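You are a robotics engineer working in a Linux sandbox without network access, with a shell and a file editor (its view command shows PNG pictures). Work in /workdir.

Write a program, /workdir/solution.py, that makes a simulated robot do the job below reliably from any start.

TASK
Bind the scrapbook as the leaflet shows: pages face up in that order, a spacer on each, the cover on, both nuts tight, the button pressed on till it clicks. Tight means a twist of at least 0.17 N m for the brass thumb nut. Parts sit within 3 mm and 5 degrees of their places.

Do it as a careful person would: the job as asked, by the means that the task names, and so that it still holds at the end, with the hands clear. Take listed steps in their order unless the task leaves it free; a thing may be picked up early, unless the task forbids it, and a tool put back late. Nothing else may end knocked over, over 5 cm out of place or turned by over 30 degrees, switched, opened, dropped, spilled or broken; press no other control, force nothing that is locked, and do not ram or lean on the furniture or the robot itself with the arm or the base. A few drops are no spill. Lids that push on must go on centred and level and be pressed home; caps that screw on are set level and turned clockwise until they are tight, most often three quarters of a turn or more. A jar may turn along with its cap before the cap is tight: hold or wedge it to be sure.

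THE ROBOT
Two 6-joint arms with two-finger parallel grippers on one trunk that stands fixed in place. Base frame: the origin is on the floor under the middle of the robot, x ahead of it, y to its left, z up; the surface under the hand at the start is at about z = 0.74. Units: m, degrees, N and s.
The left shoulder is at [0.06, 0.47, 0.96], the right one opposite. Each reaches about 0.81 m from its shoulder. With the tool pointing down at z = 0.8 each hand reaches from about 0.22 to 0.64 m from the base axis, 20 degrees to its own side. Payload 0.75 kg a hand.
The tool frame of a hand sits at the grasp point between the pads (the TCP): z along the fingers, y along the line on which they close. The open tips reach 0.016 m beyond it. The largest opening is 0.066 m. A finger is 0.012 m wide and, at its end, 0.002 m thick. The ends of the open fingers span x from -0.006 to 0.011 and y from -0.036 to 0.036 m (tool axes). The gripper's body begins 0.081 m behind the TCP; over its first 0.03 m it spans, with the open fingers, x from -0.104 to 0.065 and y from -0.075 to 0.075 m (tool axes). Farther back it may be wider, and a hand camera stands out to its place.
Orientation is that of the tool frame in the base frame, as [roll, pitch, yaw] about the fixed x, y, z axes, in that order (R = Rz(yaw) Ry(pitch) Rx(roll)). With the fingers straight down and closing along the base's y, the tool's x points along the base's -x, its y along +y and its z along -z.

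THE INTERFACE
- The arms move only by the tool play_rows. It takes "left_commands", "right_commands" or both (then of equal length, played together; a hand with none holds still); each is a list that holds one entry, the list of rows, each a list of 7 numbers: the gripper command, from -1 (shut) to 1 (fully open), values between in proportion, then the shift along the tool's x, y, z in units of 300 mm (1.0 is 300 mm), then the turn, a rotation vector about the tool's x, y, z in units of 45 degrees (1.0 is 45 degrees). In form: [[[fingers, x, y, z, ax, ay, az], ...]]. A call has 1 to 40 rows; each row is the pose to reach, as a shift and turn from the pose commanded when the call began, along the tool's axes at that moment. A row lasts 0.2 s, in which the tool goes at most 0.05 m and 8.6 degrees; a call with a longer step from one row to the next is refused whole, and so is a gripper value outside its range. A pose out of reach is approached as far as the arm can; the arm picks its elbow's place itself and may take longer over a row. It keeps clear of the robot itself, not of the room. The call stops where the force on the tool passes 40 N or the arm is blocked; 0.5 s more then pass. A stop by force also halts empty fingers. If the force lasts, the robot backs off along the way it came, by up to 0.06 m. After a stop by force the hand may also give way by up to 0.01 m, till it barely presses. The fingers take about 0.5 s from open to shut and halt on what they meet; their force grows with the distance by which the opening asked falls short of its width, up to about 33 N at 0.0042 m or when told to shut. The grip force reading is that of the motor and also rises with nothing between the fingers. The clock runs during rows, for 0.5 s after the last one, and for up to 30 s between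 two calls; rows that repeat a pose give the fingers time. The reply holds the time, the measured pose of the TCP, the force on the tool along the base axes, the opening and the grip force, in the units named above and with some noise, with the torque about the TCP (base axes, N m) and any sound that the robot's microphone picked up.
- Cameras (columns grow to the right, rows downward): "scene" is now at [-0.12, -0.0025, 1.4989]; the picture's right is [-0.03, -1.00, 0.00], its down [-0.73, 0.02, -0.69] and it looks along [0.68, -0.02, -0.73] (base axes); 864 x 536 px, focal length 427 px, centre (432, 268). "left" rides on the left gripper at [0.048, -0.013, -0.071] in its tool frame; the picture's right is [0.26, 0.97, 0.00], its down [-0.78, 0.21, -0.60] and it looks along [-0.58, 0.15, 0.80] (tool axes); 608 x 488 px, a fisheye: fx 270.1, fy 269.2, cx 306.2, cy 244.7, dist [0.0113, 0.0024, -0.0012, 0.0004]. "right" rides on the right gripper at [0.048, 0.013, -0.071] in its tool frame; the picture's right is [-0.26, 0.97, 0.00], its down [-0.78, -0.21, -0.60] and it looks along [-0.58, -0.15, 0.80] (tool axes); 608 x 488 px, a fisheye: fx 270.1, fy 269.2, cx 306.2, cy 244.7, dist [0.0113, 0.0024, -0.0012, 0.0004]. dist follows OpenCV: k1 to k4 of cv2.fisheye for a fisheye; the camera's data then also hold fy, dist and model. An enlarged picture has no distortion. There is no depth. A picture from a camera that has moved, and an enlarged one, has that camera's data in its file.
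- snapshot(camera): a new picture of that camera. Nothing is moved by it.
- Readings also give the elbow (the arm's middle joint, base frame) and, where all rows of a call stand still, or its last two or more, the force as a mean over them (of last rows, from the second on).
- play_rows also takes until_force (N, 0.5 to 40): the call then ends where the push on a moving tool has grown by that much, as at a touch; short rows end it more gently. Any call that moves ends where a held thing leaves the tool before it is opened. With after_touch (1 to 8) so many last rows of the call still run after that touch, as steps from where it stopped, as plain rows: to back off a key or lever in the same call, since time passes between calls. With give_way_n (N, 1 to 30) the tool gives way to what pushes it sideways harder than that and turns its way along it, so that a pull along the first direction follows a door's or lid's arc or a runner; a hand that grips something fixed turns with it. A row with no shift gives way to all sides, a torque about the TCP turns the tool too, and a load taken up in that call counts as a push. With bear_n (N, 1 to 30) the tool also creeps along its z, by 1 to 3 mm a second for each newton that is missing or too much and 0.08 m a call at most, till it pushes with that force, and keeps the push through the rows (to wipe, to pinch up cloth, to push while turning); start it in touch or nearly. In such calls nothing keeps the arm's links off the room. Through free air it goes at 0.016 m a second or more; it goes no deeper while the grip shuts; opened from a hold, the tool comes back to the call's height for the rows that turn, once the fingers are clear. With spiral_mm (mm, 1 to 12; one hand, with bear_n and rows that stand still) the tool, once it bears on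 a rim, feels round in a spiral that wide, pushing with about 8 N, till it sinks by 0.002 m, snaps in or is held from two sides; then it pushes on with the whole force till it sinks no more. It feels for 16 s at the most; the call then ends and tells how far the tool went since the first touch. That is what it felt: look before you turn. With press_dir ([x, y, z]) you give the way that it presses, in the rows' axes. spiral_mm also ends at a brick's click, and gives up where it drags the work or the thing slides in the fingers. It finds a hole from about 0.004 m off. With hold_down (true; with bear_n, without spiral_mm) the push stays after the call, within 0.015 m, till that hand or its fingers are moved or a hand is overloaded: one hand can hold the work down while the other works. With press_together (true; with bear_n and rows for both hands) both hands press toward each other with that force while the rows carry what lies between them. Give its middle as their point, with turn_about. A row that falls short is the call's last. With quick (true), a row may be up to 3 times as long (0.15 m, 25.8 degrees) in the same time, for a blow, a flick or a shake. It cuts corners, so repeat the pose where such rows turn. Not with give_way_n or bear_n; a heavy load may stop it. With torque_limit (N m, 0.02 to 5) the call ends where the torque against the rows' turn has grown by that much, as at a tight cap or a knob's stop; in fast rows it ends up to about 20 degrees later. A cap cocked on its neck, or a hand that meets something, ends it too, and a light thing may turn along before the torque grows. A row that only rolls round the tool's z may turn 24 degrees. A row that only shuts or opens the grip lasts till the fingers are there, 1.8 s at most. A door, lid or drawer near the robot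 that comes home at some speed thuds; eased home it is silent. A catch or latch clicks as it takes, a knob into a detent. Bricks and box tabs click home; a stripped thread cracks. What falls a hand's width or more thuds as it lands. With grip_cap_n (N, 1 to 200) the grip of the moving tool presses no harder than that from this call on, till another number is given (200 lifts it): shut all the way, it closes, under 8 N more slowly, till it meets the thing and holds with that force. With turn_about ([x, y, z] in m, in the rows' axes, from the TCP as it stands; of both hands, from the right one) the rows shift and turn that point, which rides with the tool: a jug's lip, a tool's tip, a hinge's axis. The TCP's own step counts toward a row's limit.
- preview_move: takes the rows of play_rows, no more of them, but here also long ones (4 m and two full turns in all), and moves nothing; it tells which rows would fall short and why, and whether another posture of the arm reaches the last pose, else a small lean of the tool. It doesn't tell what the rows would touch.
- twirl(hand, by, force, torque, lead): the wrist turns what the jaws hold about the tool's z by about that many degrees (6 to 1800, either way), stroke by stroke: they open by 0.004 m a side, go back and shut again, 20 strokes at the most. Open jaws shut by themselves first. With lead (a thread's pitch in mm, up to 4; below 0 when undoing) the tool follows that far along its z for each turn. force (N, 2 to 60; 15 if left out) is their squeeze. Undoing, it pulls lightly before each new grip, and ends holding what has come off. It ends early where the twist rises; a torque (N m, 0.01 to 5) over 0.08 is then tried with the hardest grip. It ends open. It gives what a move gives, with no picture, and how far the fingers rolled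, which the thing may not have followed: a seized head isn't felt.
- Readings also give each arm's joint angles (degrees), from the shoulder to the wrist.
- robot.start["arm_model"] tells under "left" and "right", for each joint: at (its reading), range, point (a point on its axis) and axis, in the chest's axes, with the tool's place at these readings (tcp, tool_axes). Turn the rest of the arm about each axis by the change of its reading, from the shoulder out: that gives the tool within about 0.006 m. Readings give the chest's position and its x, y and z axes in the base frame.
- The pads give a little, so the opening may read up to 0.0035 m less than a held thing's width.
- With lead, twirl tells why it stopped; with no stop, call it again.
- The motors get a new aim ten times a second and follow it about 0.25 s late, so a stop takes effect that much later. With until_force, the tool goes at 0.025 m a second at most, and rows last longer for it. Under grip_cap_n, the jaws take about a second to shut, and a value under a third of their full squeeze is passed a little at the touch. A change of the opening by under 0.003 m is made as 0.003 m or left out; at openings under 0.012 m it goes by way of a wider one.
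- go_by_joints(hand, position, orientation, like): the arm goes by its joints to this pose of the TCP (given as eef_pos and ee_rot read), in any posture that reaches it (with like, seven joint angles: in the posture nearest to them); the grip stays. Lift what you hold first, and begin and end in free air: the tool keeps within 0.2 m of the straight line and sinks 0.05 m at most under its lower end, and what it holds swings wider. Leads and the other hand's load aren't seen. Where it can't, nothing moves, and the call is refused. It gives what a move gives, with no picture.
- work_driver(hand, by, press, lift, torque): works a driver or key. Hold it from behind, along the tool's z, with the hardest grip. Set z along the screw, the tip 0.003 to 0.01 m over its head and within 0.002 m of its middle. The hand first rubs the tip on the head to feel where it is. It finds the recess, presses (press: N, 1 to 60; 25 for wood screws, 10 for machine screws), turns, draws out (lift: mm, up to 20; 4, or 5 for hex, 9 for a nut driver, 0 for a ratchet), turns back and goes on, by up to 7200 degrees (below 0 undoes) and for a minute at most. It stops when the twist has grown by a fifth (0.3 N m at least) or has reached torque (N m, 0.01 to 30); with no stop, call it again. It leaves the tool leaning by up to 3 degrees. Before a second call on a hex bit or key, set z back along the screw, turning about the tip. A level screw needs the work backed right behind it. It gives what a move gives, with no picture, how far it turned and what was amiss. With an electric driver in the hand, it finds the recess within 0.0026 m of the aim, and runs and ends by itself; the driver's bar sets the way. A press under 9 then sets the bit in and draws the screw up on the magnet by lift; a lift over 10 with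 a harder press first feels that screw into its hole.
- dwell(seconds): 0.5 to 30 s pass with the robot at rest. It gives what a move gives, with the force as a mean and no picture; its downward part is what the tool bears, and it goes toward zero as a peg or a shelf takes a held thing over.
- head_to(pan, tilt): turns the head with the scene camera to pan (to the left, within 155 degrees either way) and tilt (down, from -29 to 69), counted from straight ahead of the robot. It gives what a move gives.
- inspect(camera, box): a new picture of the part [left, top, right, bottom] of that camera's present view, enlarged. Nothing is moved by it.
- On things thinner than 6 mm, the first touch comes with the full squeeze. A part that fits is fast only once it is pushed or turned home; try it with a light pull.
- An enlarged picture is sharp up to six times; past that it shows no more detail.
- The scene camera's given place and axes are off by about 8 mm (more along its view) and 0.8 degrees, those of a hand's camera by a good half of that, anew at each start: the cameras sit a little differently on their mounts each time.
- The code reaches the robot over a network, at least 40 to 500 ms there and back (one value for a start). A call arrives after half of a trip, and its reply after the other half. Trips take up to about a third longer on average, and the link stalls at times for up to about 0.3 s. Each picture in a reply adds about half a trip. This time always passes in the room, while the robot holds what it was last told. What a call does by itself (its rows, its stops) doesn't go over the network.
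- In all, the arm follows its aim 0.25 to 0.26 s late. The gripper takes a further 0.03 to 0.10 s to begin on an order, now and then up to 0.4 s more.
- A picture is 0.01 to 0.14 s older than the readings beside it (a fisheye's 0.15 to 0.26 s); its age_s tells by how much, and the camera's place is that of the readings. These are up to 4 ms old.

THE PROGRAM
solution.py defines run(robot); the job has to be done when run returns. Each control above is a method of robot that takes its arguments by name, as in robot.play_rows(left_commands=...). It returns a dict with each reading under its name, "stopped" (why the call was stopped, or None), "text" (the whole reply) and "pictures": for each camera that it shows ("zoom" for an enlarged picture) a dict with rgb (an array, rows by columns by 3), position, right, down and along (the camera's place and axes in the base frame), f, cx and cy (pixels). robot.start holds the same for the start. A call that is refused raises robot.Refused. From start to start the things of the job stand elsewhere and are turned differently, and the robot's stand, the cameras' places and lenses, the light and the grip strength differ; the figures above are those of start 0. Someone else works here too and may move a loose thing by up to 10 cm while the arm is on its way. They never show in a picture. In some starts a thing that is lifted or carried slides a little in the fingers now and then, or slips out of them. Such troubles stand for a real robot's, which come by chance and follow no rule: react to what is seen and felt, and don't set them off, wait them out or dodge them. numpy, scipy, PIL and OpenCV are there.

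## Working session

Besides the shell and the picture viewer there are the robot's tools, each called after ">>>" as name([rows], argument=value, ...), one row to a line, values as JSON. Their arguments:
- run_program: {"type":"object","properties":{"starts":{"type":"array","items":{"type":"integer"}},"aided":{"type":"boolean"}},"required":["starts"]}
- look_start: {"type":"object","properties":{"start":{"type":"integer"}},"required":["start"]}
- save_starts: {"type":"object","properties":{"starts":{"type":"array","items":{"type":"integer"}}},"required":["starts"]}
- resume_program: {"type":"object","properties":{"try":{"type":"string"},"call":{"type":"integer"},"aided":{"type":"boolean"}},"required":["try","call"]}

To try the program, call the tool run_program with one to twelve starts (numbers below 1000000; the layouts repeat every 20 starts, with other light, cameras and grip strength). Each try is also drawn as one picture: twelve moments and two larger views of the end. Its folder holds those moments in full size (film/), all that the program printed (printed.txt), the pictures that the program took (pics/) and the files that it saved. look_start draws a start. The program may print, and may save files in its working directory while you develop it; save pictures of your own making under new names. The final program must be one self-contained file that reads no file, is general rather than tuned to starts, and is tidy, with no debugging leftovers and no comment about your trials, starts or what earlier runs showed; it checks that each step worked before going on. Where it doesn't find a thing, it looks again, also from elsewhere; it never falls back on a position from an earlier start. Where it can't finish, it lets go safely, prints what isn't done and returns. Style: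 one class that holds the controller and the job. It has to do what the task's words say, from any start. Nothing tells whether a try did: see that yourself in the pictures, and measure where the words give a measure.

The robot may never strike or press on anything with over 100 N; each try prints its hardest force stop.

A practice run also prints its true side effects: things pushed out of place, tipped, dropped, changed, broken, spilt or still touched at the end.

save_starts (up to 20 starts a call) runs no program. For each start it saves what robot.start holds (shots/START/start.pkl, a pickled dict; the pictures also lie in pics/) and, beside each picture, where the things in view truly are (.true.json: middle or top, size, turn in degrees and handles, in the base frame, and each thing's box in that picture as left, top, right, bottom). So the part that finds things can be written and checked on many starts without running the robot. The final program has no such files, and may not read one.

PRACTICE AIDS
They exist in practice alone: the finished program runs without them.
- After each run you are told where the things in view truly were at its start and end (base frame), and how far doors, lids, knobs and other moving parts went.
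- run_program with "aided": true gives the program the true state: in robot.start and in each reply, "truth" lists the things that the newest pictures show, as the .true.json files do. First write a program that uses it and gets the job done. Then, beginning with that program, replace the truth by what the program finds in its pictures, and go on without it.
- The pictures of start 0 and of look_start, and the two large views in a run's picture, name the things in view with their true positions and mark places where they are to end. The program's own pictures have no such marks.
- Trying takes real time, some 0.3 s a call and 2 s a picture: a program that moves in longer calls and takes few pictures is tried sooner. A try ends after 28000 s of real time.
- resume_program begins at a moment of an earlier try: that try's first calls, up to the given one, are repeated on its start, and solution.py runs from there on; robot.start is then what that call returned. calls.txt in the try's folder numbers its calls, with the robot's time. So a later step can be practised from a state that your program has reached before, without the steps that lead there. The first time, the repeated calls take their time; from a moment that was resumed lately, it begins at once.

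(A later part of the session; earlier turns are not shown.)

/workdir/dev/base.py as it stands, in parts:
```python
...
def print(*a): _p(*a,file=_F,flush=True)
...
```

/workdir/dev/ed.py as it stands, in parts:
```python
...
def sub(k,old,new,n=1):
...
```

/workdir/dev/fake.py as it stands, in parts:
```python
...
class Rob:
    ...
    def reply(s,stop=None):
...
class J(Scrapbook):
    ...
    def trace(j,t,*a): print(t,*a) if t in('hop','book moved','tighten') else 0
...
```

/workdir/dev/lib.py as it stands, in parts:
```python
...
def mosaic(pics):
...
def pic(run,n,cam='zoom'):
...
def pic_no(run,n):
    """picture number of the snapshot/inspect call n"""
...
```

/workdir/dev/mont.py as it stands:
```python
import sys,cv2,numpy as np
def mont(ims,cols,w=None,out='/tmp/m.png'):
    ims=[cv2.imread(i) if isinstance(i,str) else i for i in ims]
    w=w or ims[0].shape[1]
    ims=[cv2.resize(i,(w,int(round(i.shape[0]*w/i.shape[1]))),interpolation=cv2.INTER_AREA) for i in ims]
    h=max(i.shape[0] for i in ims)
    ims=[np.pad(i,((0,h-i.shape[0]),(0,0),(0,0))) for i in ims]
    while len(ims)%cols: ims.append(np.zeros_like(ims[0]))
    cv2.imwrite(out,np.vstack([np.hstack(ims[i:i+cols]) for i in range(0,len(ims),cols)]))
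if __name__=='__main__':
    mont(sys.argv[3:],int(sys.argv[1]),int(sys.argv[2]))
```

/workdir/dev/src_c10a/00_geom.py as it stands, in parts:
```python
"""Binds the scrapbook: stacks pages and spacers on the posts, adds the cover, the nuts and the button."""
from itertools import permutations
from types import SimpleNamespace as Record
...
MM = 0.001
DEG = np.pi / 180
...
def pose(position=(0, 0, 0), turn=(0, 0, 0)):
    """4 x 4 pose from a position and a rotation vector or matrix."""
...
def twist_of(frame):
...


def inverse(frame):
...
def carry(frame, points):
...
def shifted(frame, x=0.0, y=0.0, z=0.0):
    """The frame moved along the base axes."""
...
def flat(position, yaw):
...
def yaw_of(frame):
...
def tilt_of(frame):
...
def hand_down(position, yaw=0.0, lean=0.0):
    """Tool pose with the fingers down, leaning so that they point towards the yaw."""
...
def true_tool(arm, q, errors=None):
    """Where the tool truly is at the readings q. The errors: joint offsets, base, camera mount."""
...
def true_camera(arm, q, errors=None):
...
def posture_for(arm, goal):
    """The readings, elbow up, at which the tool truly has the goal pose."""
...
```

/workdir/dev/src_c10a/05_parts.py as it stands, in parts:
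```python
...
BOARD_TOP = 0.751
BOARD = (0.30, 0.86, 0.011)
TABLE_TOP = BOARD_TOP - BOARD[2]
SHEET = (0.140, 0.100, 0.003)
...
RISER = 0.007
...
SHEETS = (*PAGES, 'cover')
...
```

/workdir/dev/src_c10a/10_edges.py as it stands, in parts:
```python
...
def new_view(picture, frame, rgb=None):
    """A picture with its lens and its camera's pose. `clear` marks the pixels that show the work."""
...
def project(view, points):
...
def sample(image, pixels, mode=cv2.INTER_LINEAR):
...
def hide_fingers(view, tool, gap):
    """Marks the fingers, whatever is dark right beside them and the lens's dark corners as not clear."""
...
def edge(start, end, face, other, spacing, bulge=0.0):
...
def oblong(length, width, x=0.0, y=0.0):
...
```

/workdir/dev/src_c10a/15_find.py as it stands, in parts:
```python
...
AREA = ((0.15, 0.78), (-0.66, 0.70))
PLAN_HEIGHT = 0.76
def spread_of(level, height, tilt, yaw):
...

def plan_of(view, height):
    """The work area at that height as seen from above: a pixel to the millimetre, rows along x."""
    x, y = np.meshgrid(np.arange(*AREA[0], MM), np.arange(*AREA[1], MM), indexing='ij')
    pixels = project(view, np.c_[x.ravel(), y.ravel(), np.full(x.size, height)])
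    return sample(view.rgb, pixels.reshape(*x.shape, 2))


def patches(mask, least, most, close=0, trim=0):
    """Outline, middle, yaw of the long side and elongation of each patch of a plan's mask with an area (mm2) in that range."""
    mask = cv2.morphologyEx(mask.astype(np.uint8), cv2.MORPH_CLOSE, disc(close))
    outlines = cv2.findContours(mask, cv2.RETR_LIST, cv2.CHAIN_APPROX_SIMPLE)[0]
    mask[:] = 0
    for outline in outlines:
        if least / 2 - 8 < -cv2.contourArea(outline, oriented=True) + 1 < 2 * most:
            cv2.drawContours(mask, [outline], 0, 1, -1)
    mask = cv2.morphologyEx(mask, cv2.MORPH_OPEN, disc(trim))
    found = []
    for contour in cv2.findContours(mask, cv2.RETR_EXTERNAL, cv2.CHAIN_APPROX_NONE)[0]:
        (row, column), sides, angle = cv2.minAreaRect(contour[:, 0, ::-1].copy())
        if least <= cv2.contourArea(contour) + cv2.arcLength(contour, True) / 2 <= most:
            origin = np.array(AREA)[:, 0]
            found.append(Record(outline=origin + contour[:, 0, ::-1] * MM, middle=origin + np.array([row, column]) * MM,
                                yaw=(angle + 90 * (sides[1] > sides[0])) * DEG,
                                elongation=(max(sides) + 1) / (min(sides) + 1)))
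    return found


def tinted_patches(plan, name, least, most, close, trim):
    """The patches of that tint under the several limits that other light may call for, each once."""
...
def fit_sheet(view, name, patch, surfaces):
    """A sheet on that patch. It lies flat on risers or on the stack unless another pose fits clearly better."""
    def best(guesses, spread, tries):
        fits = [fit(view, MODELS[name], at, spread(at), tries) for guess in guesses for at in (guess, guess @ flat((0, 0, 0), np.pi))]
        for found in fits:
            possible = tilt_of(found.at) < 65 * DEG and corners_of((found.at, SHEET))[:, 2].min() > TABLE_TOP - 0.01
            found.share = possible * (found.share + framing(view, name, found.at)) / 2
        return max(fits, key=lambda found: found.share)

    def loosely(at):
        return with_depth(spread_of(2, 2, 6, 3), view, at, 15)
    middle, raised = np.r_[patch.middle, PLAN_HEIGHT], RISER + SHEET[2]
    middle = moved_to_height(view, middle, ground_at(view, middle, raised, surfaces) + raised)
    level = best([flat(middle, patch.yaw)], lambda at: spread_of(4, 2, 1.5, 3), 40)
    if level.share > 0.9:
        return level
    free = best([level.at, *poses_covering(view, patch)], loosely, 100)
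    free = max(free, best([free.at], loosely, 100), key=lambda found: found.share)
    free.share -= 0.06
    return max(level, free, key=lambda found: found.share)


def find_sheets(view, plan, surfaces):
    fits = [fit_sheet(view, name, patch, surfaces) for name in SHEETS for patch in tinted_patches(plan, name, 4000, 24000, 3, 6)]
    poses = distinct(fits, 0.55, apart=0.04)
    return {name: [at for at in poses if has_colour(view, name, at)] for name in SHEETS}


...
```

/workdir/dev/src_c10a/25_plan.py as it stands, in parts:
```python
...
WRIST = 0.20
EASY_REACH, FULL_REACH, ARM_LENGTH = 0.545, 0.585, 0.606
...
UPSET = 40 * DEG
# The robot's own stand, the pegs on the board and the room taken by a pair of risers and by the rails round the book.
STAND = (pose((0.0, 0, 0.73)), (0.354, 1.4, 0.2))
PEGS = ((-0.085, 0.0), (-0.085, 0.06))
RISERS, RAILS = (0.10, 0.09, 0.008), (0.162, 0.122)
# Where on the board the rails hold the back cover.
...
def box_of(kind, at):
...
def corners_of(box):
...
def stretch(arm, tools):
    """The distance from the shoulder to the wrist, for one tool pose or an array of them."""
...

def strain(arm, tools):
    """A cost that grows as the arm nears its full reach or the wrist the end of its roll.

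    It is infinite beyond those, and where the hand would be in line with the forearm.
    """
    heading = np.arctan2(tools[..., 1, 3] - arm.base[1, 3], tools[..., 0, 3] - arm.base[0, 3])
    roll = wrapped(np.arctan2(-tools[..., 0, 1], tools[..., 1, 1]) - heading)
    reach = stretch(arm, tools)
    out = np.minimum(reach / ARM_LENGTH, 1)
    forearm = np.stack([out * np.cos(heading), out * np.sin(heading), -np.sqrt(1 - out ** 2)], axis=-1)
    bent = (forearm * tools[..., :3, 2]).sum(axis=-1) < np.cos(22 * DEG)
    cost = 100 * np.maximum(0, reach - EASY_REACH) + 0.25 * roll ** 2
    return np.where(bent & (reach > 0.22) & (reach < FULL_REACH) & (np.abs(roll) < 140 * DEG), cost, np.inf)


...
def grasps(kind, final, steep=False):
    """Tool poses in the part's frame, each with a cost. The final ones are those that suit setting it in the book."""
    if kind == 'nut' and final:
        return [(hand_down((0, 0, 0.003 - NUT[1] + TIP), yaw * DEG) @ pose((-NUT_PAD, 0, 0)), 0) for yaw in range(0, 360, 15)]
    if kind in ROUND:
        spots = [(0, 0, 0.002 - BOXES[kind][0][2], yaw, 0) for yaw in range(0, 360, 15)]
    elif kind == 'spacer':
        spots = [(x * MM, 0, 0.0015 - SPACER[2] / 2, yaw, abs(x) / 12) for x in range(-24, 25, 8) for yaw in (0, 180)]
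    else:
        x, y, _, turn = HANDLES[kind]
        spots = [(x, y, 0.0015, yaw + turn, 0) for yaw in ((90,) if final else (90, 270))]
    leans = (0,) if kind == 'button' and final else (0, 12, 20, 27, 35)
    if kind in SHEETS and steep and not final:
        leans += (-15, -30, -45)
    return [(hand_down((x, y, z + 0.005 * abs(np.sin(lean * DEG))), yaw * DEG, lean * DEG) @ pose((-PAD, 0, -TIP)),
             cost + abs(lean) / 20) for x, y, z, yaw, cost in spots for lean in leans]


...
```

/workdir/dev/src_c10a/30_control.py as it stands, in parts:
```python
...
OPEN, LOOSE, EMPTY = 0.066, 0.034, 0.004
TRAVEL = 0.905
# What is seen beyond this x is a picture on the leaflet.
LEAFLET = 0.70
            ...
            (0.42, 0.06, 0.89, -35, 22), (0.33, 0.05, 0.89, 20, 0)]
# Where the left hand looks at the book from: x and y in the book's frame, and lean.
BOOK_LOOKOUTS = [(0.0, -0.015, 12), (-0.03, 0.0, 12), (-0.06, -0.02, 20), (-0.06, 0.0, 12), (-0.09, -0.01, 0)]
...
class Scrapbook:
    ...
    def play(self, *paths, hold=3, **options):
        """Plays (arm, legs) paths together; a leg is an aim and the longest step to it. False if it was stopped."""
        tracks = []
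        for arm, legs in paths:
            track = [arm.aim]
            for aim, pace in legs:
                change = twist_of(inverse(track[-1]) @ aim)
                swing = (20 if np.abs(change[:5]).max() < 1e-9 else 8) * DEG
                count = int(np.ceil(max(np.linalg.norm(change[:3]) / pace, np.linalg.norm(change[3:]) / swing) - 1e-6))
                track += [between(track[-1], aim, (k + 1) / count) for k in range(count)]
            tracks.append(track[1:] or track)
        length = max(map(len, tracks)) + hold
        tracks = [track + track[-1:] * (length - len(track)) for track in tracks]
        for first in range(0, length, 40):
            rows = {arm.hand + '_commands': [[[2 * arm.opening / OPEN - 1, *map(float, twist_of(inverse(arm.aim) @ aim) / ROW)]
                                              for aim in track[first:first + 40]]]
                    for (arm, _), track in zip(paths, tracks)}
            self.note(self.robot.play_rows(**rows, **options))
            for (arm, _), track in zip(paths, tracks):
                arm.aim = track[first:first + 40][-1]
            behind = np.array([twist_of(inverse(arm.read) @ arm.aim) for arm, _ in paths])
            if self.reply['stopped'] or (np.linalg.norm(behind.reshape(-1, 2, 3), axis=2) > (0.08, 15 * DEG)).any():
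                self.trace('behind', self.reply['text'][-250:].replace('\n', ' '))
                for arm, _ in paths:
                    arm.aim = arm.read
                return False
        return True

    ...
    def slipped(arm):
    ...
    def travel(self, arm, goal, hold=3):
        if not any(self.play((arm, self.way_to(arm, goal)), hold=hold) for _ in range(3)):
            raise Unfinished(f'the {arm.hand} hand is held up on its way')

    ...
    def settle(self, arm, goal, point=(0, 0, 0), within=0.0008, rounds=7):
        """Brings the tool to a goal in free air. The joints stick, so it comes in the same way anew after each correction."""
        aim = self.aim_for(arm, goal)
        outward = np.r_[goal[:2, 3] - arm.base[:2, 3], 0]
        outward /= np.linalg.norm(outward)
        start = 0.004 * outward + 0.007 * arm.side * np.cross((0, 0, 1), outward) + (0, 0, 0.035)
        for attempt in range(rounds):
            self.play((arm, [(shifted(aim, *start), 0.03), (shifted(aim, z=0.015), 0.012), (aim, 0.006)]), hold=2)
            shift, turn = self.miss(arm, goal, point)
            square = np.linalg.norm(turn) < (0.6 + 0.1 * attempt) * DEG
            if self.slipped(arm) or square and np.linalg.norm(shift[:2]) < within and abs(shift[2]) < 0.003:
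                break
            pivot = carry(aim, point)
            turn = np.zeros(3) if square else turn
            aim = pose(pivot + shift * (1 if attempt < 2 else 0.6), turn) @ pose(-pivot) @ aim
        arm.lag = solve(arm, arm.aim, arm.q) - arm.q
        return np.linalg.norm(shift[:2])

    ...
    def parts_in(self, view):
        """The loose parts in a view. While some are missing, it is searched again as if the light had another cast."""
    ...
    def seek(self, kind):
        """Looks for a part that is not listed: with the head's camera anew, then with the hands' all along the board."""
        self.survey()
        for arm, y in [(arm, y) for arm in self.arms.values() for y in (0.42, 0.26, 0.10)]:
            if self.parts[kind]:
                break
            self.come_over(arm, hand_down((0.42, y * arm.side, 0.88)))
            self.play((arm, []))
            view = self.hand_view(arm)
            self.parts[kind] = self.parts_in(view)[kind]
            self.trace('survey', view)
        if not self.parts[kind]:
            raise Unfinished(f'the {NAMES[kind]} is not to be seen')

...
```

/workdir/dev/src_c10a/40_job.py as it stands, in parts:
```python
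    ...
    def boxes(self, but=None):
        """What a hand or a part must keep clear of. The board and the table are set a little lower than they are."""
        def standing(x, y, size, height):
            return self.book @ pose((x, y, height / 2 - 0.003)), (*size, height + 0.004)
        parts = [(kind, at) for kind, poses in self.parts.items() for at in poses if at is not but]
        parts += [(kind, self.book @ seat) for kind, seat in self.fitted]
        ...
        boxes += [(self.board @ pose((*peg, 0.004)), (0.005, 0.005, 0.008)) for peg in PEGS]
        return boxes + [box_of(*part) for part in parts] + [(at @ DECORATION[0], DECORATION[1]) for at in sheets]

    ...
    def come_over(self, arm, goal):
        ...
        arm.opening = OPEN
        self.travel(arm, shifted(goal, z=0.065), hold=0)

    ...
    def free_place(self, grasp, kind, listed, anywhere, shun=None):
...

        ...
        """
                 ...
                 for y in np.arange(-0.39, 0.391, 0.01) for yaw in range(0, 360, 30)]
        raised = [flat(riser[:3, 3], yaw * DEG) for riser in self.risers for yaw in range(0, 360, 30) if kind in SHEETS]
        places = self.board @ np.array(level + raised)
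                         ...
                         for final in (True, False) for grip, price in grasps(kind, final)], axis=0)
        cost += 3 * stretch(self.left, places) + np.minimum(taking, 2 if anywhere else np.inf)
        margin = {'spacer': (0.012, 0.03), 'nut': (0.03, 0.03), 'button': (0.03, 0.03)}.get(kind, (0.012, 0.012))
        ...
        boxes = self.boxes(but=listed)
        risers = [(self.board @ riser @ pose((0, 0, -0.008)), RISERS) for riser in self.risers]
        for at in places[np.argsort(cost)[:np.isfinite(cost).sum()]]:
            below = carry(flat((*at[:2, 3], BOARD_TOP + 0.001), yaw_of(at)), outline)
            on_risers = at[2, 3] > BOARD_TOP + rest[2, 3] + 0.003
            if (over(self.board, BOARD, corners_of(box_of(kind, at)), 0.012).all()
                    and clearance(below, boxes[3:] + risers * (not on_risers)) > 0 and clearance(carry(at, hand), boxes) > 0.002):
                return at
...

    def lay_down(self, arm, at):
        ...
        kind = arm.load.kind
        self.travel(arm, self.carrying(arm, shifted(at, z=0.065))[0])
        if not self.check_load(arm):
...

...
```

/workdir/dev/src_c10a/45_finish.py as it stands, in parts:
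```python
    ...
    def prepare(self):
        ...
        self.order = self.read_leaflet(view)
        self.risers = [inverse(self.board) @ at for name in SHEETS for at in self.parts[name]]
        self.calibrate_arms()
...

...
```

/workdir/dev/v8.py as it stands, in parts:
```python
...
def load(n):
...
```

View /tmp/m.png

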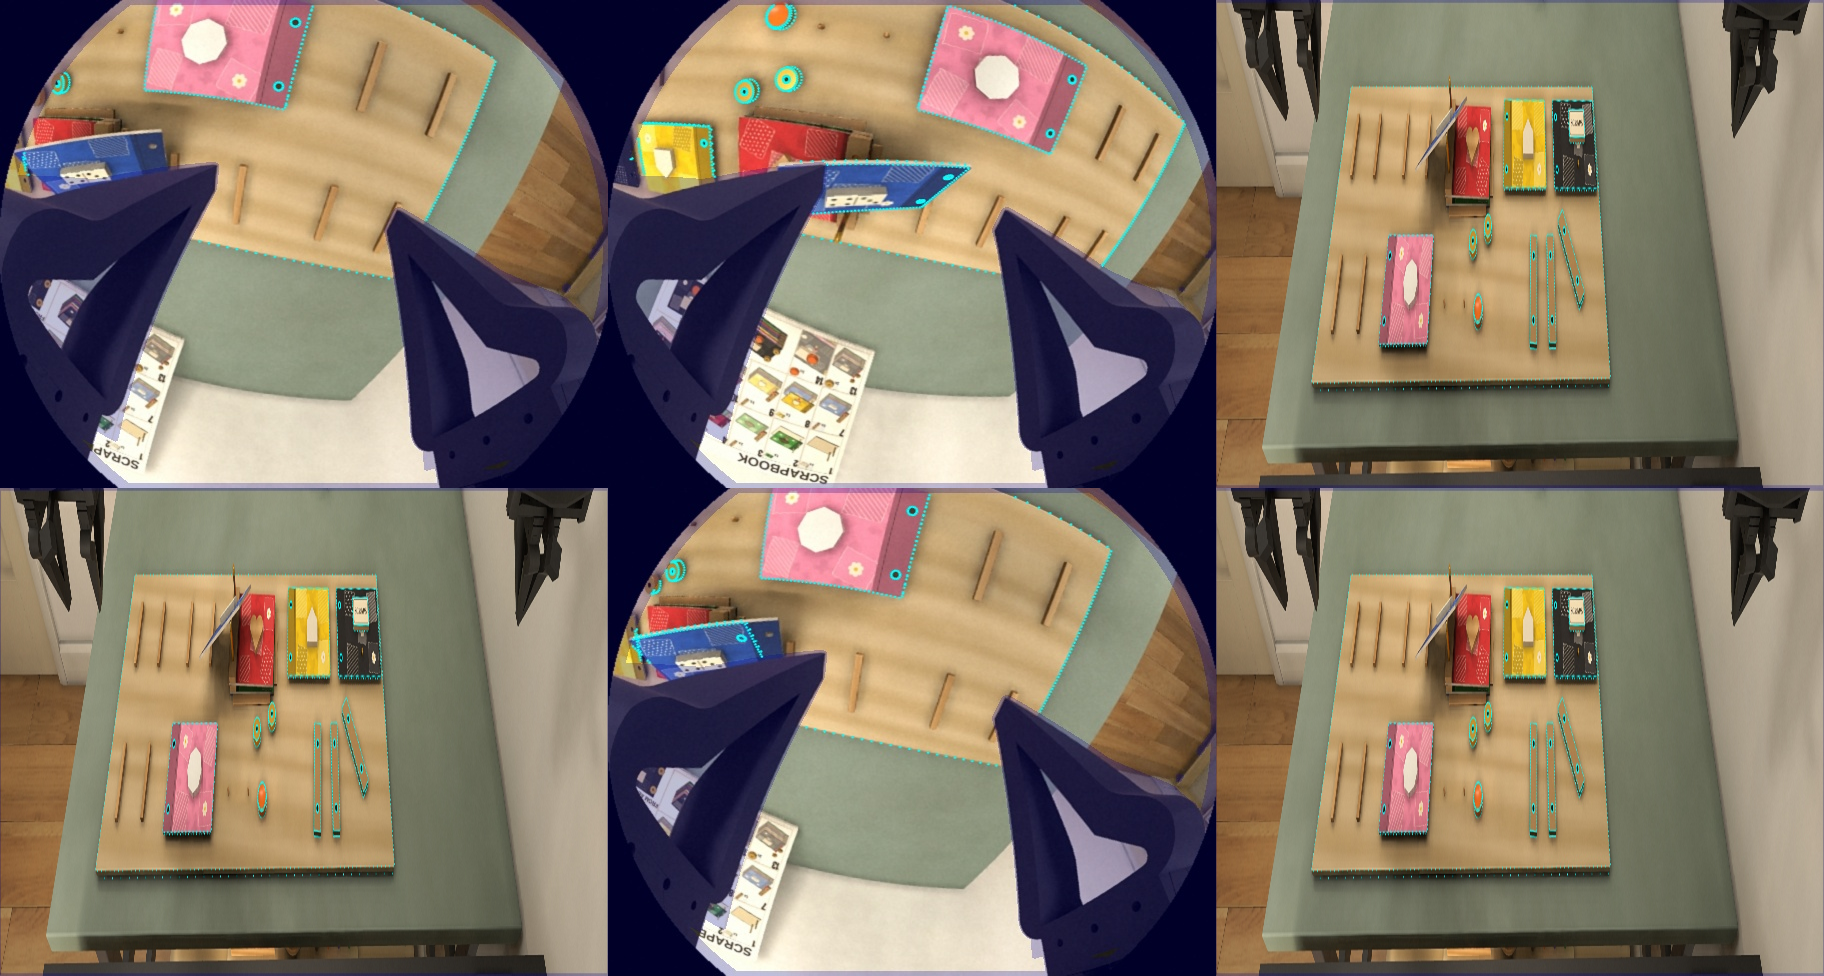

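```bash
cd /workdir; cat dev/lib.py; cat dev/v27.py | head -40; ls runs/039_start124/pics | wc -l; ls runs/039_start124/pics | tail -12; cat src/10_edges.py | sed -n 1,75p
```

```text
import glob,pickle,sys,time
sys.path.insert(0,'/workdir/dev')
exec(compile(''.join(open(f).read() for f in sorted(glob.glob('/workdir/src/*.py'))),'src','exec'))
from mont import mont
np.set_printoptions(precision=2,suppress=True,linewidth=170)
def draw(view,items,scale=1,box=None,mask=False):
    im=np.ascontiguousarray(view.rgb[...,::-1].astype(np.uint8))
    if mask: im[view.clear==0]=im[view.clear==0]//2+np.array([90,0,0],np.uint8)
    x0,y0=0,0
    if box is not None: x0,y0=max(0,int(box[0])),max(0,int(box[1]));im=im[y0:int(box[3]),x0:int(box[2])]
    im=cv2.resize(im,None,fx=scale,fy=scale,interpolation=cv2.INTER_CUBIC)
    for m,at in items:
        p,n=visible_edges(view,m,at)
        if len(p)==0: continue
        for u in (project(view,carry(at,p))-(x0,y0)+.5)*scale-.5: cv2.circle(im,tuple(np.rint(u*16).astype(int).tolist()),14,(255,255,0),-1,cv2.LINE_AA,4)
    return im
def truth_of(tr,name): return [t for t in tr if name in t['name']]
def mosaic(pics):
    f=pics[0]['f'];ox=[-p['cx'] for p in pics];oy=[-p['cy'] for p in pics];x0,y0=min(ox),min(oy)
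    W=int(max(o-x0+p['rgb'].shape[1] for o,p in zip(ox,pics)))+1;H=int(max(o-y0+p['rgb'].shape[0] for o,p in zip(oy,pics)))+1
    c=np.zeros((H,W,3),np.uint8)
    for p,a,b in zip(pics,ox,oy):
        a,b=round(a-x0),round(b-y0);c[b:b+p['rgb'].shape[0],a:a+p['rgb'].shape[1]]=p['rgb']
    return new_view(dict(pics[0],cx=-x0,cy=-y0),camera_pose(pics[0]),c)
import json
def pic(run,n,cam='zoom'):
    d=json.load(open(f'{run}/pics/{n:03d}_{cam}.json'));d['rgb']=cv2.imread(f'{run}/pics/{n:03d}_{cam}.png')[...,::-1];return d
def from_ckpt(f):
    j=Scrapbook.__new__(Scrapbook);vars(j).update(pickle.load(open(f,'rb'))[1]);return j
def old_view(arm,run,n,gap=.066):
    p=pic(run,n,arm.hand);t=camera_pose(p)@inverse(arm.mount)
    q=posture_for(arm,t);q=solve(arm,t,q);v=new_view(p,true_camera(arm,q));hide_fingers(v,true_tool(arm,q),gap);return v,true_tool(arm,q)
def pic_no(run,n):
    """picture number of the snapshot/inspect call n"""
    import os,re
    calls=[l.split() for l in open(run+'/calls.txt') if re.match(r'\d+ ',l)]
    shots=[int(c[0]) for c in calls if c[3] in('snapshot','inspect')]
    files=sorted({int(f.split('_')[0]) for f in os.listdir(run+'/pics')}-{0})
    return dict(zip(shots,files)).get(n),len(shots),len(files)
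"""in_place views: posts check and false positives"""
exec(open('/workdir/dev/lib.py').read())
from multiprocessing import Pool
import os
def one(f):
    run=os.path.dirname(f);n,d=pickle.load(open(f,'rb'));j=Scrapbook.__new__(Scrapbook);vars(j).update(d)
    k=pic_no(run,n)[0]
    if k is None or not os.path.exists(f'{run}/pics/{k:03d}_left.png'): return None
    v,t=old_view(j.left,run,k);s=j.stack;mm=round(s*1e3);spacer=mm in(12,23,34,45,56)
    p=fit(v,posts_model(s+.001),j.book,spread_of(2,.3,.2,1),100)
    sp=j.book@pose((SPINE,0,0));sh=np.linalg.norm((carry(p.at,(SPINE,0,.06))-carry(j.book,(SPINE,0,.06)))[:2])
    q=fit(v,posts_model(s+.001),shifted(j.book,y=.012),spread_of(2,.3,.2,1),100)
    seat=j.book@flat((SPINE,0,s+(-.004 if spacer else .004)),np.pi/2)
    b=balanced(v,j.board,1);fo=j.sight(v,'spacer',seat);ok=fo is not None and np.linalg.norm(fo[:3,3]-seat[:3,3])<.004
    pts=carry(seat,grid(.036,.012)+(0,0,.004));col=np.median(colours_at(b,pts),axis=0)
    nut=[j.sight(v,'nut',j.book@pose((SPINE,y,s+NUT[1]+.006))) is not None for y in(-.03,.03)] if mm==59 else None
    return f,mm,spacer,p.share,p.count,sh*1e3,q.share,ok,tint_share(b,pts,'spacer'),col,nut
F=sorted(glob.glob('runs/03[568]_*/s??.ckpt'))
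R=[r for r in Pool(12).map(one,F) if r];pickle.dump(R,open('/tmp/v27.pkl','wb'))
for mm in sorted({r[1] for r in R}):
    A=[r for r in R if r[1]==mm];g=lambda i:np.array([r[i] for r in A],float)
    print(mm,len(A),'posts share',np.percentile(g(3),[0,10,50]),'n',g(4).min(),'shift',np.percentile(g(5),[50,90,100]),'wrong',np.percentile(g(6),[50,90,100]),'spacer ok',int(g(7).sum()),'tint',np.percentile(g(8),[0,10,50,90,100]),np.median(g(9),axis=0),sum(any(r[10]) for r in A if r[10]))
318
751_zoom.json
751_zoom.png
752_zoom.json
752_zoom.png
753_zoom.json
753_zoom.png
754_zoom.json
754_zoom.png
755_zoom.json
755_zoom.png
756_zoom.json
756_zoom.png


# ---------------------------------------------------------------- pictures

def new_view(picture, frame, rgb=None):
    """A picture with its lens and its camera's pose. `clear` marks the pixels that show the work."""
    rgb = picture['rgb'] if rgb is None else rgb
    smooth = cv2.GaussianBlur(rgb.astype(np.float32), (0, 0), 0.6)
    clear = np.zeros(rgb.shape[:2], np.uint8)
    clear[3:-3, 3:-3] = 1
    return Record(frame=frame, rgb=smooth, colour=smooth @ CONTRAST, clear=clear, dist=picture.get('dist'),
                  focal=np.array([picture['f'], picture.get('fy', picture['f'])]),
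                  centre=np.array([picture['cx'], picture['cy']]) - 0.5)


def project(view, points):
    local = carry(inverse(view.frame), points)
    if view.dist is None:
        return local[:, :2] / np.maximum(local[:, 2:], 1e-3) * view.focal + view.centre
    radius = np.hypot(local[:, 0], local[:, 1]) + 1e-9
    angle = np.arctan2(radius, local[:, 2])
    bent = angle * np.polyval([*view.dist[::-1], 1], angle ** 2)
    return local[:, :2] * (bent / radius)[:, None] * view.focal + view.centre


def sample(image, pixels, mode=cv2.INTER_LINEAR):
    pixels = np.asarray(pixels, np.float32)
    return cv2.remap(image, pixels[..., 0], pixels[..., 1], mode)


def shown(view, points):
    """Which of the points lie in a clear part of the picture."""
    return sample(view.clear, project(view, points)[:, None], cv2.INTER_NEAREST)[:, 0] > 0


def hide(view, corners):
    """Marks what lies behind the convex body with these corners as not clear."""
    if view.dist is not None:
        parts = np.linspace(0, 1, 9)[:, None, None]
        corners = (corners * parts + np.roll(corners, 1, axis=0) * (1 - parts)).reshape(-1, 3)
    cv2.fillConvexPoly(view.clear, cv2.convexHull(np.rint(project(view, corners)).astype(np.int32)), 0)


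def hide_fingers(view, tool, gap):
    """Marks the fingers, whatever is dark right beside them and the lens's dark corners as not clear."""
    for side in (-1, 1):
        slices = np.array([[(x, side * (gap / 2 + y), TIP - height)
                            for x, y in [(back, 0), (front, 0), (front, thick), (back, thick)]]
                           for height, back, front, thick in FINGER])
        for lower, upper in zip(slices, slices[1:]):
            for part in np.linspace(0, 0.75, 4):
                hide(view, carry(tool, np.vstack([lower * (1 - k) + upper * k for k in (part, part + 0.25)])))
    beside = cv2.erode(view.clear, disc(14)) == 0
    beside[:20] = False
    view.clear[beside & (view.rgb.max(axis=2) < 60)] = 0
    rows, columns = np.indices(view.clear.shape)
    view.clear[np.hypot(columns - view.centre[0], rows - view.centre[1]) > 299] = 0
    view.clear = cv2.erode(view.clear, disc(2))


def disc(radius):
    return cv2.getStructuringElement(cv2.MORPH_ELLIPSE, (2 * radius + 1, 2 * radius + 1))


def tinted(rgb, tint):
    """Where the colours have the tint: hue, hue tolerance, saturation range and brightness range."""
    hue, spread, saturation, brightness = tint
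    h, s, v = np.moveaxis(cv2.cvtColor(rgb, cv2.COLOR_RGB2HSV), -1, 0)
    return ((np.abs(wrapped(h - hue, 360)) <= spread) & (s >= saturation[0]) & (s <= saturation[1])
            & (v >= brightness[0]) & (v <= brightness[1]))


# ---------------------------------------------------------------- edge models
# A model has a row for each point on an edge: the point, the edge's direction, the normals of the
# two faces that meet there and, for the outline of a round side, its offset from the axis.
```

```bash
cd /workdir; cat >> dev/lib.py <<'E'
def state_before(run,n):
    C=[pickle.load(open(f,'rb')) for f in glob.glob(run+'/*.ckpt')];m,d=max([c for c in C if c[0]<=n],key=lambda c:c[0])
    j=Scrapbook.__new__(Scrapbook);vars(j).update(d);return j
def survey_view(run,n,j):
    """the scene mosaic whose last inspect is call n"""
    calls={int(l.split()[0]):l.split()[3] for l in open(run+'/calls.txt') if l[0].isdigit()}
    w=cv2.imread(f'{run}/d{n:03d}_survey.jpg').shape;cnt=w[1]//864*(w[0]//536)
    v=mosaic([pic(run,pic_no(run,k)[0]) for k in range(n-cnt+1,n+1)]);v.frame=j.scene.frame;return v
E
python3 - <<'E'
exec(open('dev/lib.py').read())
run='runs/039_start124';j=state_before(run,588);v=survey_view(run,588,j)
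x,y=np.meshgrid(np.arange(.16,-.16,-.0005),np.arange(.44,-.44,-.0005),indexing='ij')
P=carry(j.board,np.c_[x.ravel(),y.ravel(),np.full(x.size,.007)])
im=sample(v.rgb,project(v,P).reshape(*x.shape,2))[...,::-1].astype(np.uint8).copy()
for r in j.risers:
    print(r[:3,3]*1e3,yaw_of(r)/DEG)
    for u in (-.035,.035):
        c=carry(r,np.c_[oblong(.007,.07)+(u,0),np.zeros(4)]);cv2.polylines(im,[np.rint(np.c_[(.44-c[:,1])/.0005,(.16-c[:,0])/.0005]).astype(np.int32)],True,(255,0,0),1)
cv2.imwrite('/tmp/m.png',im)
E
```

```text
[ 75.88 350.89  10.15] -90.06553776900498
[ 75.53 180.33  10.48] -90.0323186064253
[-74.79 350.62  10.28] -90.10992737977953
[  74.89 -180.3    11.15] -89.94259001131525
[-75.08 180.33  10.65] -90.0326597684828
[  74.28 -349.7    11.8 ] -90.41601348931142
```

View /tmp/m.png

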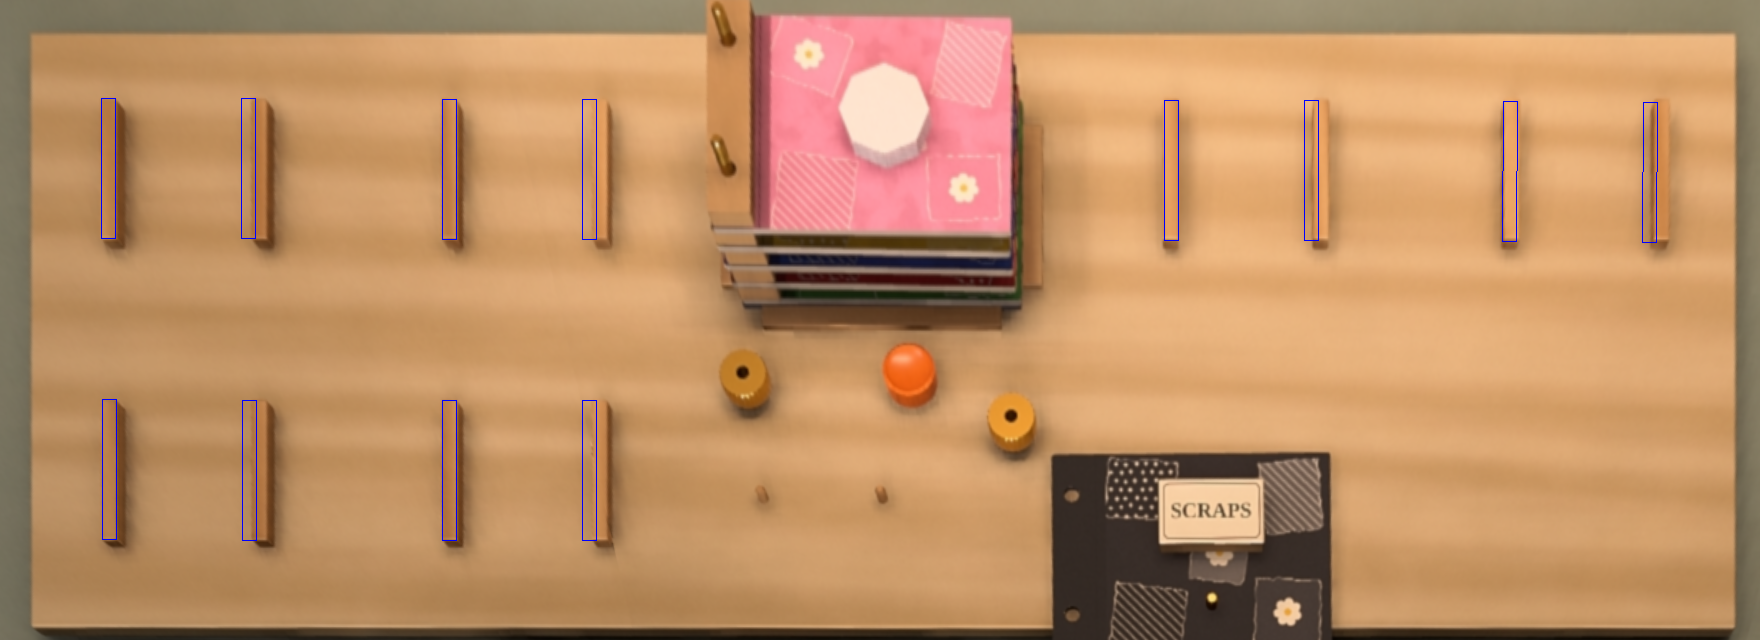

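```bash
cd /workdir; python3 - <<'E'
import glob,re
tot=0
for f in sorted(glob.glob('runs/03[4-9]_*/out.txt')):
    L=open(f).read().split('\n');k=None
    for i,l in enumerate(L):
        m=re.search(r'sight (\w+) sh',l)
        if m:k=m[1]
        m=re.search(r'lowered (\w) miss \[\s*(\S+)\s+(\S+)\s+(\S+?)\s*\]',l)
        if m:
            tot+=1
            if float(m[4])<-3 and '126' not in f: print(f[5:-8],k,l[:100])
        if 'missed' in l: print(f[5:-8],l)
print(tot)
E
cat dev/moved.py | head -30
```

```text
036_start89 nut 570   lowered l miss [-1.2  1.1 -5.2] [ 0.   0.1 -1.2]  F [-7.  5. 18.] gap 37.8 D 452
036_start89 nut 584   lowered l miss [-0.9  1.4 -5.3] [ 0.   0.1 -1.3]  F [-6.  3. 18.] gap 37.8 D 452
037_start89 nut 570   lowered l miss [-1.3  1.1 -5.3] [ 0.2  0.5 -0.6]  F [-5.  4. 17.] gap 38.0 D 451
038_start103 yellow 450   lowered l miss [ 0.7  3.5 -6.6] [0.3 0.8 2. ]  F [-2.  3. 18.] gap 48.2 D 504
038_start113 spacer 356   lowered l miss [ -1.7   1.2 -19. ] [0.7 0.5 0. ]  F [ 2. -1.  3.] gap 33.9 D 581
038_start119 nut 701   lowered l miss [ -1.1   0.7 -19.4] [ 0.4  0.5 -0.2]  F [ 1. -1.  3.] gap 38.2 D 539
958
"""things that jumped while no hand was near: compare truth between consecutive surveys"""
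import json,glob,re,numpy as np
for run in sorted(glob.glob('runs/03[5-8]_*')):
    try: TR=[(n,T) for n,t,T in map(json.loads,open(run+'/truth.txt'))]
    except Exception: continue
    prev=None;out=[]
    for n,T in TR:
        if prev:
            b0=[x for x in prev if 'board' in x['name']];b1=[x for x in T if 'board' in x['name']]
            if b0 and b1 and np.linalg.norm(np.subtract(b0[0]['centre'],b1[0]['centre']))<.002:
                for x in T:
                    same=[y for y in prev if y['name']==x['name']];now=[y for y in T if y['name']==x['name']]
                    if len(same)==len(now) and x['centre'][2]<(.79 if 'back' in x['name'] else .766):
                        d=min(same,key=lambda y:np.linalg.norm(np.subtract(y['centre'],x['centre'])));dd=np.subtract(x['centre'],d['centre'])
                        gone=[y for y in same if min(np.linalg.norm(np.subtract(y['centre'],z['centre'])) for z in now)>.015]
                        if np.linalg.norm(dd)>.015 and gone and abs(gone[0]['centre'][2]-x['centre'][2])<.012 and np.linalg.norm(np.subtract(gone[0]['centre'],x['centre']))<.12: out.append((n,x['name'][:8],np.round(np.subtract(x['centre'],gone[0]['centre'])*1e3).tolist()))
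        prev=T
    if out: print(run[5:],out[:5])
```

```bash
cd /workdir; python3 - <<'E'
exec(open('dev/lib.py').read())
run='runs/039_start128';j=state_before(run,262);arm=j.left
p=pic(run,pic_no(run,262)[0],'left');p['rgb']=np.full_like(p['rgb'],200)
x,y=np.meshgrid(np.arange(.66,.24,-.002),np.arange(.66,-.1,-.002),indexing='ij')
ims=[]
for X,Y,Z,yaw,lean in [(.42,.26,.945,0,0),(.52,.26,.945,0,25),(.56,.26,.92,0,30),(.56,.40,.92,0,15),(.52,.12,.92,-35,25),(.5,.3,1.0,0,10)]:
    t=hand_down((X,Y,Z),yaw*DEG,lean*DEG);q=posture_for(arm,t);v=new_view(p,true_camera(arm,q));hide_fingers(v,true_tool(arm,q),.066)
    print(X,Y,'D',stretch(arm,t),strain(arm,t),'cam',v.frame[:3,3])
    P=np.c_[x.ravel(),y.ravel(),np.full(x.size,.78)]
    m=sample(v.clear,project(v,P).reshape(*x.shape,2),cv2.INTER_NEAREST)*200
    im=cv2.cvtColor(m,cv2.COLOR_GRAY2BGR)
    for fr,sz in ((j.board,BOARD),(j.book,SHEET)):
        c=carry(fr,np.c_[oblong(*sz[:2]),np.zeros(4)]);cv2.polylines(im,[np.rint(np.c_[(.66-c[:,1])/.002,(.66-c[:,0])/.002]).astype(np.int32)],True,(0,0,255),1)
    ims.append(cv2.copyMakeBorder(im,2,2,2,2,cv2.BORDER_CONSTANT,value=(0,255,0)))
cv2.imwrite('/tmp/m.png',np.vstack([np.hstack(ims[:3]),np.hstack(ims[3:])]))
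E
```

```text
0.42 0.26 D 0.4620554478553617 0.06977038263105867 cam [0.37 0.25 1.01]
0.52 0.26 D 0.4674127021988142 0.04589107308589521 cam [0.45 0.25 0.99]
0.56 0.26 D 0.4773711337933495 0.03956081012897246 cam [0.49 0.25 0.96]
0.56 0.4 D 0.4837335853752148 0.0048505716849878 cam [0.5  0.39 0.97]
0.52 0.12 D 0.5202210674627051 0.0003939003178540833 cam [0.46 0.15 0.96]
0.5 0.3 D 0.5046611314715119 0.03402062947385151 cam [0.44 0.29 1.06]
```

View /tmp/m.png

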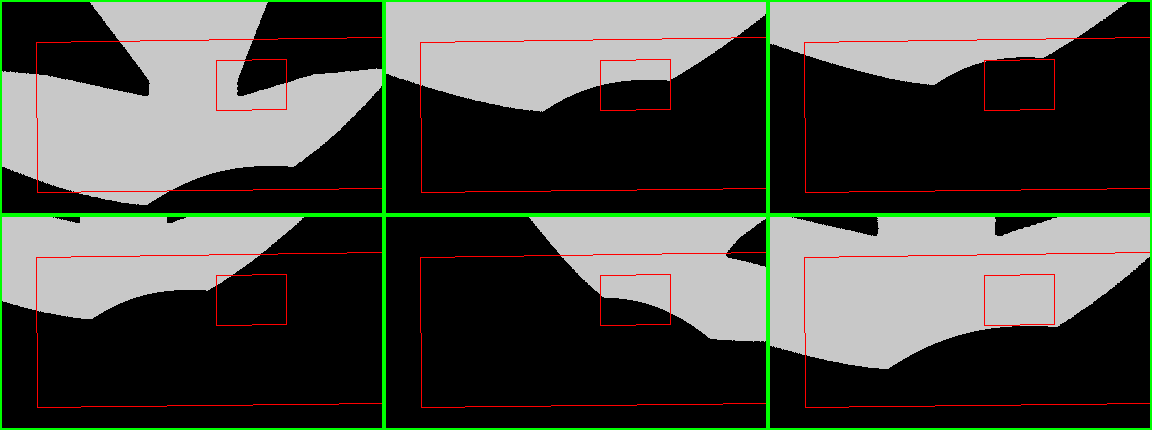

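```bash
cd /workdir; cp -r src dev/src_c11a; PYTHONPATH=dev python3 - <<'E'
from ed import *
# reach bookkeeping
sub('25','''def strain(arm, tools):''','''def within_reach(arm, aim):
    """The aim, drawn towards the shoulder if the arm is too short for it."""
    outward = aim[:3, 3] - WRIST * aim[:3, 2] - arm.base[:3, 3]
    return shifted(aim, *outward * min(0, (ARM_LENGTH - 0.004) / np.linalg.norm(outward) - 1))


def strain(arm, tools):''')
sub('30','''            for aim, pace in legs:
                change''','''            for aim, pace in legs:
                aim = within_reach(arm, aim)
                change''')
sub('30','''            behind = np.array([twist_of(inverse(arm.read) @ arm.aim) for arm, _ in paths])
            if self.reply['stopped'] or (np.linalg.norm(behind.reshape(-1, 2, 3), axis=2) > (0.08, 15 * DEG)).any():
                self.trace('behind', self.reply['text'][-250:].replace('\\n', ' '))
                for arm, _ in paths:
                    arm.aim = arm.read
                return False''','''            behind = np.array([twist_of(inverse(arm.read) @ arm.aim) for arm, _ in paths]).reshape(-1, 2, 3)
            allowed = (0.015, 3 * DEG) if 'out of reach' in self.reply['text'] else (0.08, 15 * DEG)
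            if self.reply['stopped'] or (np.linalg.norm(behind, axis=2) > allowed).any():
                self.trace('behind', behind.ravel() * 1e3)
                for arm, _ in paths:
                    arm.aim, arm.lag = arm.read, np.zeros(6)
                return False''')
sub('30','''        """Plays (arm, legs) paths together; a leg is an aim and the longest step to it. False if it was stopped."""''',
'''        """Plays (arm, legs) paths together; a leg is an aim and the longest step to it.

        False if it was stopped or fell short. The robot then takes the pose it has got to as its aim.
        """''')
sub('30','''hold=hold) for _ in range(3)):''','''hold=hold) for _ in range(3)) and self.reply['stopped']:''')
sub('30','''            self.play((arm, [(shifted(aim, *start), 0.03), (shifted(aim, z=0.015), 0.012), (aim, 0.006)]), hold=2)
''','''            free = self.play((arm, [(shifted(aim, *start), 0.03), (shifted(aim, z=0.015), 0.012), (aim, 0.006)]), hold=2)
''')
sub('30','''            if self.slipped(arm) or square and''','''            if not free or self.slipped(arm) or square and''')
# lookouts
sub('30','''# Where the left hand looks at the book from''','''# Where the hands look for a lost part from: x, y (to the hand's own side), z and lean.
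SEARCH_LOOKOUTS = [(0.47, 0.36, 1.0, 8), (0.47, 0.16, 1.0, 8), (0.42, 0.10, 0.945, 0), (0.42, 0.36, 0.945, 0)]
# Where the left hand looks at the book from''')
sub('30','''        for arm, y in [(arm, y) for arm in self.arms.values() for y in (0.42, 0.26, 0.10)]:''','''        for arm, (x, y, z, lean) in product(self.arms.values(), SEARCH_LOOKOUTS):''')
sub('30','''hand_down((0.42, y * arm.side, 0.88)))''','''hand_down((x, y * arm.side, z - OVERHEAD), 0, lean * DEG))''')
sub('30','''TRAVEL = 0.905
''','''# The height at which the hands cross the board, and how far over a goal they arrive.
TRAVEL, OVERHEAD = 0.905, 0.065
''')
sub('40','shifted(goal, z=0.065), hold=0)','shifted(goal, z=OVERHEAD), hold=0)')
sub('40','shifted(at, z=0.065))[0])','shifted(at, z=OVERHEAD))[0])')
sub('00','from itertools import permutations','from itertools import permutations, product')
# risers
sub('25','''# The robot's own stand, the pegs on the board and the room taken by a pair of risers and by the rails round the book.''','''# The robot's own stand, the pegs on the board, the two risers under a sheet and the rails round the book.''')
sub('25','''RISERS, RAILS = (0.10, 0.09, 0.008), (0.162, 0.122)''','''RISERS = [(pose((x, 0, -0.0115)), (0.008, 0.07, 0.014)) for x in (-0.035, 0.04)]
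RAILS = (0.162, 0.122)''')
sub('40','''        return boxes + [box_of(*part)''','''        boxes += [(self.board @ risers @ frame, size) for risers in self.risers for frame, size in RISERS]
        return boxes + [box_of(*part)''')
sub('40','''        risers = [(self.board @ riser @ pose((0, 0, -0.008)), RISERS) for riser in self.risers]
''','')
sub('40','''            below = carry(flat((*at[:2, 3], BOARD_TOP + 0.001), yaw_of(at)), outline)
            on_risers = at[2, 3] > BOARD_TOP + rest[2, 3] + 0.003
''','''            below = carry(flat((*at[:2, 3], max(BOARD_TOP + 0.001, at[2, 3] - rest[2, 3] - 0.0005)), yaw_of(at)), outline)
''')
sub('40','boxes[3:] + risers * (not on_risers))','boxes[3:])')
sub('40','[flat(riser[:3, 3], yaw * DEG) for riser in self.risers','[flat(risers[:3, 3], yaw * DEG) for risers in self.risers')
sub('45','''        self.risers = [inverse(self.board) @ at for name in SHEETS for at in self.parts[name]]''','''        sheets = [inverse(self.board) @ at for name in SHEETS for at in self.parts[name]]
        self.risers = [flat((*at[:2, 3], RISER + SHEET[2]), yaw_of(at)) for at in sheets]''')
sub('40','cost += 3 * stretch(self.left, places) +','cost += 3 * np.abs(stretch(self.left, places) - 0.36) +')
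sub('25','''for x in range(-24, 25, 8) for yaw in (0, 180)]''','''for x in range(-40, 41, 8) for yaw in (0, 180)
                 if abs(x) < 25 or not final]''')
# sheets
sub('15','''                                elongation=(max(sides) + 1) / (min(sides) + 1)))''','''                                sides=np.sort(sides)[::-1] * MM, elongation=(max(sides) + 1) / (min(sides) + 1)))''')
sub('15','''            possible = tilt_of(found.at) < 65 * DEG and corners_of((found.at, SHEET))[:, 2].min() > TABLE_TOP - 0.01
''','''            eye = carry(inverse(found.at), view.frame[:3, 3])
            possible = (tilt_of(found.at) < 65 * DEG and eye[2] > 0.15 * np.linalg.norm(eye)
                        and corners_of((found.at, SHEET))[:, 2].min() > TABLE_TOP - 0.01)
''')
sub('15','''    def loosely(at):
''','''    def snugly(at):
        return spread_of(4, 2, 1.5, 3)

    def loosely(at):
''')
sub('15','''    level = best([flat(middle, patch.yaw)], lambda at: spread_of(4, 2, 1.5, 3), 40)
    if level.share > 0.9:
        return level
''','''    level = best([flat(middle, patch.yaw)], snugly, 40)
    if level.share > 0.9:
        return level
    cornered = [flat(middle, patch.yaw) @ pose((*shift, 0)) for shift in oblong(*(SHEET[:2] - patch.sides))]
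    level = max(level, best(cornered, snugly, 40), key=lambda found: found.share)
''')
sub('15','''    fits = [fit_sheet(view, name, patch, surfaces) for name in SHEETS for patch in tinted_patches(plan, name, 4000, 24000, 3, 6)]
''','''    """The sheets by name. What is nearer than the board is left out, as the cover would merge with the dark table's edge."""
    near = carry(inverse(surfaces[0][0]), plan_points(PLAN_HEIGHT))[..., :1] < -BOARD[0] / 2
    plan = np.where(near, np.float32(255), plan)
    fits = [fit_sheet(view, name, patch, surfaces) for name in SHEETS for patch in tinted_patches(plan, name, 4000, 24000, 3, 6)]
''')
sub('15','''def plan_of(view, height):
    """The work area at that height as seen from above: a pixel to the millimetre, rows along x."""
    x, y = np.meshgrid(np.arange(*AREA[0], MM), np.arange(*AREA[1], MM), indexing='ij')
    pixels = project(view, np.c_[x.ravel(), y.ravel(), np.full(x.size, height)])
    return sample(view.rgb, pixels.reshape(*x.shape, 2))
''','''def plan_points(height):
    """The points of the work area at that height, one to the millimetre, with rows along x."""
    x, y = np.meshgrid(np.arange(*AREA[0], MM), np.arange(*AREA[1], MM), indexing='ij')
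    return np.dstack([x, y, np.full(x.shape, height)])


def plan_of(view, height):
    """The work area at that height as seen from above."""
    points = plan_points(height)
    return sample(view.rgb, project(view, points.reshape(-1, 3)).reshape(*points.shape[:2], 2))
''')
E
python3 - <<'E'
exec(open('/workdir/dev/lib.py').read())
for run,n in [('039_start124',588),('039_start124',672),('039_start124',696),('039_start128',245),('039_start129',553),('039_start131',149),('039_start126',493)]:
    run='runs/'+run;j=state_before(run,n);v=survey_view(run,n,j);t=time.time()
    P=j.parts_in(v);print(run,n,'%.1fs'%(time.time()-t),{k:[(a[:3,3]*1e3).round().tolist()+[round(yaw_of(a)/DEG),round(tilt_of(a)/DEG)] for a in x] for k,x in P.items() if x and k in SHEETS})
E
```

```text
runs/039_start124 588 3.6s {'cover': [[331.0, 5.0, 756.0, -89, 0]]}
runs/039_start124 672 3.0s {'cover': [[331.0, 5.0, 756.0, -89, 0]]}
runs/039_start124 696 3.8s {'cover': [[331.0, 5.0, 756.0, -89, 0]]}
runs/039_start128 245 25.6s {'yellow': [[510.0, -23.0, 762.0, -90, 0]], 'pink': [[358.0, 334.0, 761.0, -89, 0]], 'cover': [[510.0, -190.0, 763.0, -90, 0]]}
runs/039_start129 553 12.3s {'pink': [[388.0, 318.0, 762.0, -92, 0]], 'cover': [[518.0, -210.0, 762.0, -92, 0]]}
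runs/039_start131 149 4.9s {'red': [[523.0, 326.0, 761.0, -90, 0]], 'blue': [[373.0, 495.0, 761.0, -90, 0]], 'yellow': [[523.0, -34.0, 762.0, -90, 0]], 'pink': [[374.0, 325.0, 761.0, -90, 0]], 'cover': [[523.0, -203.0, 762.0, -90, 0]]}
runs/039_start126 493 3.9s {'cover': [[495.0, -204.0, 763.0, -91, 0]]}
```

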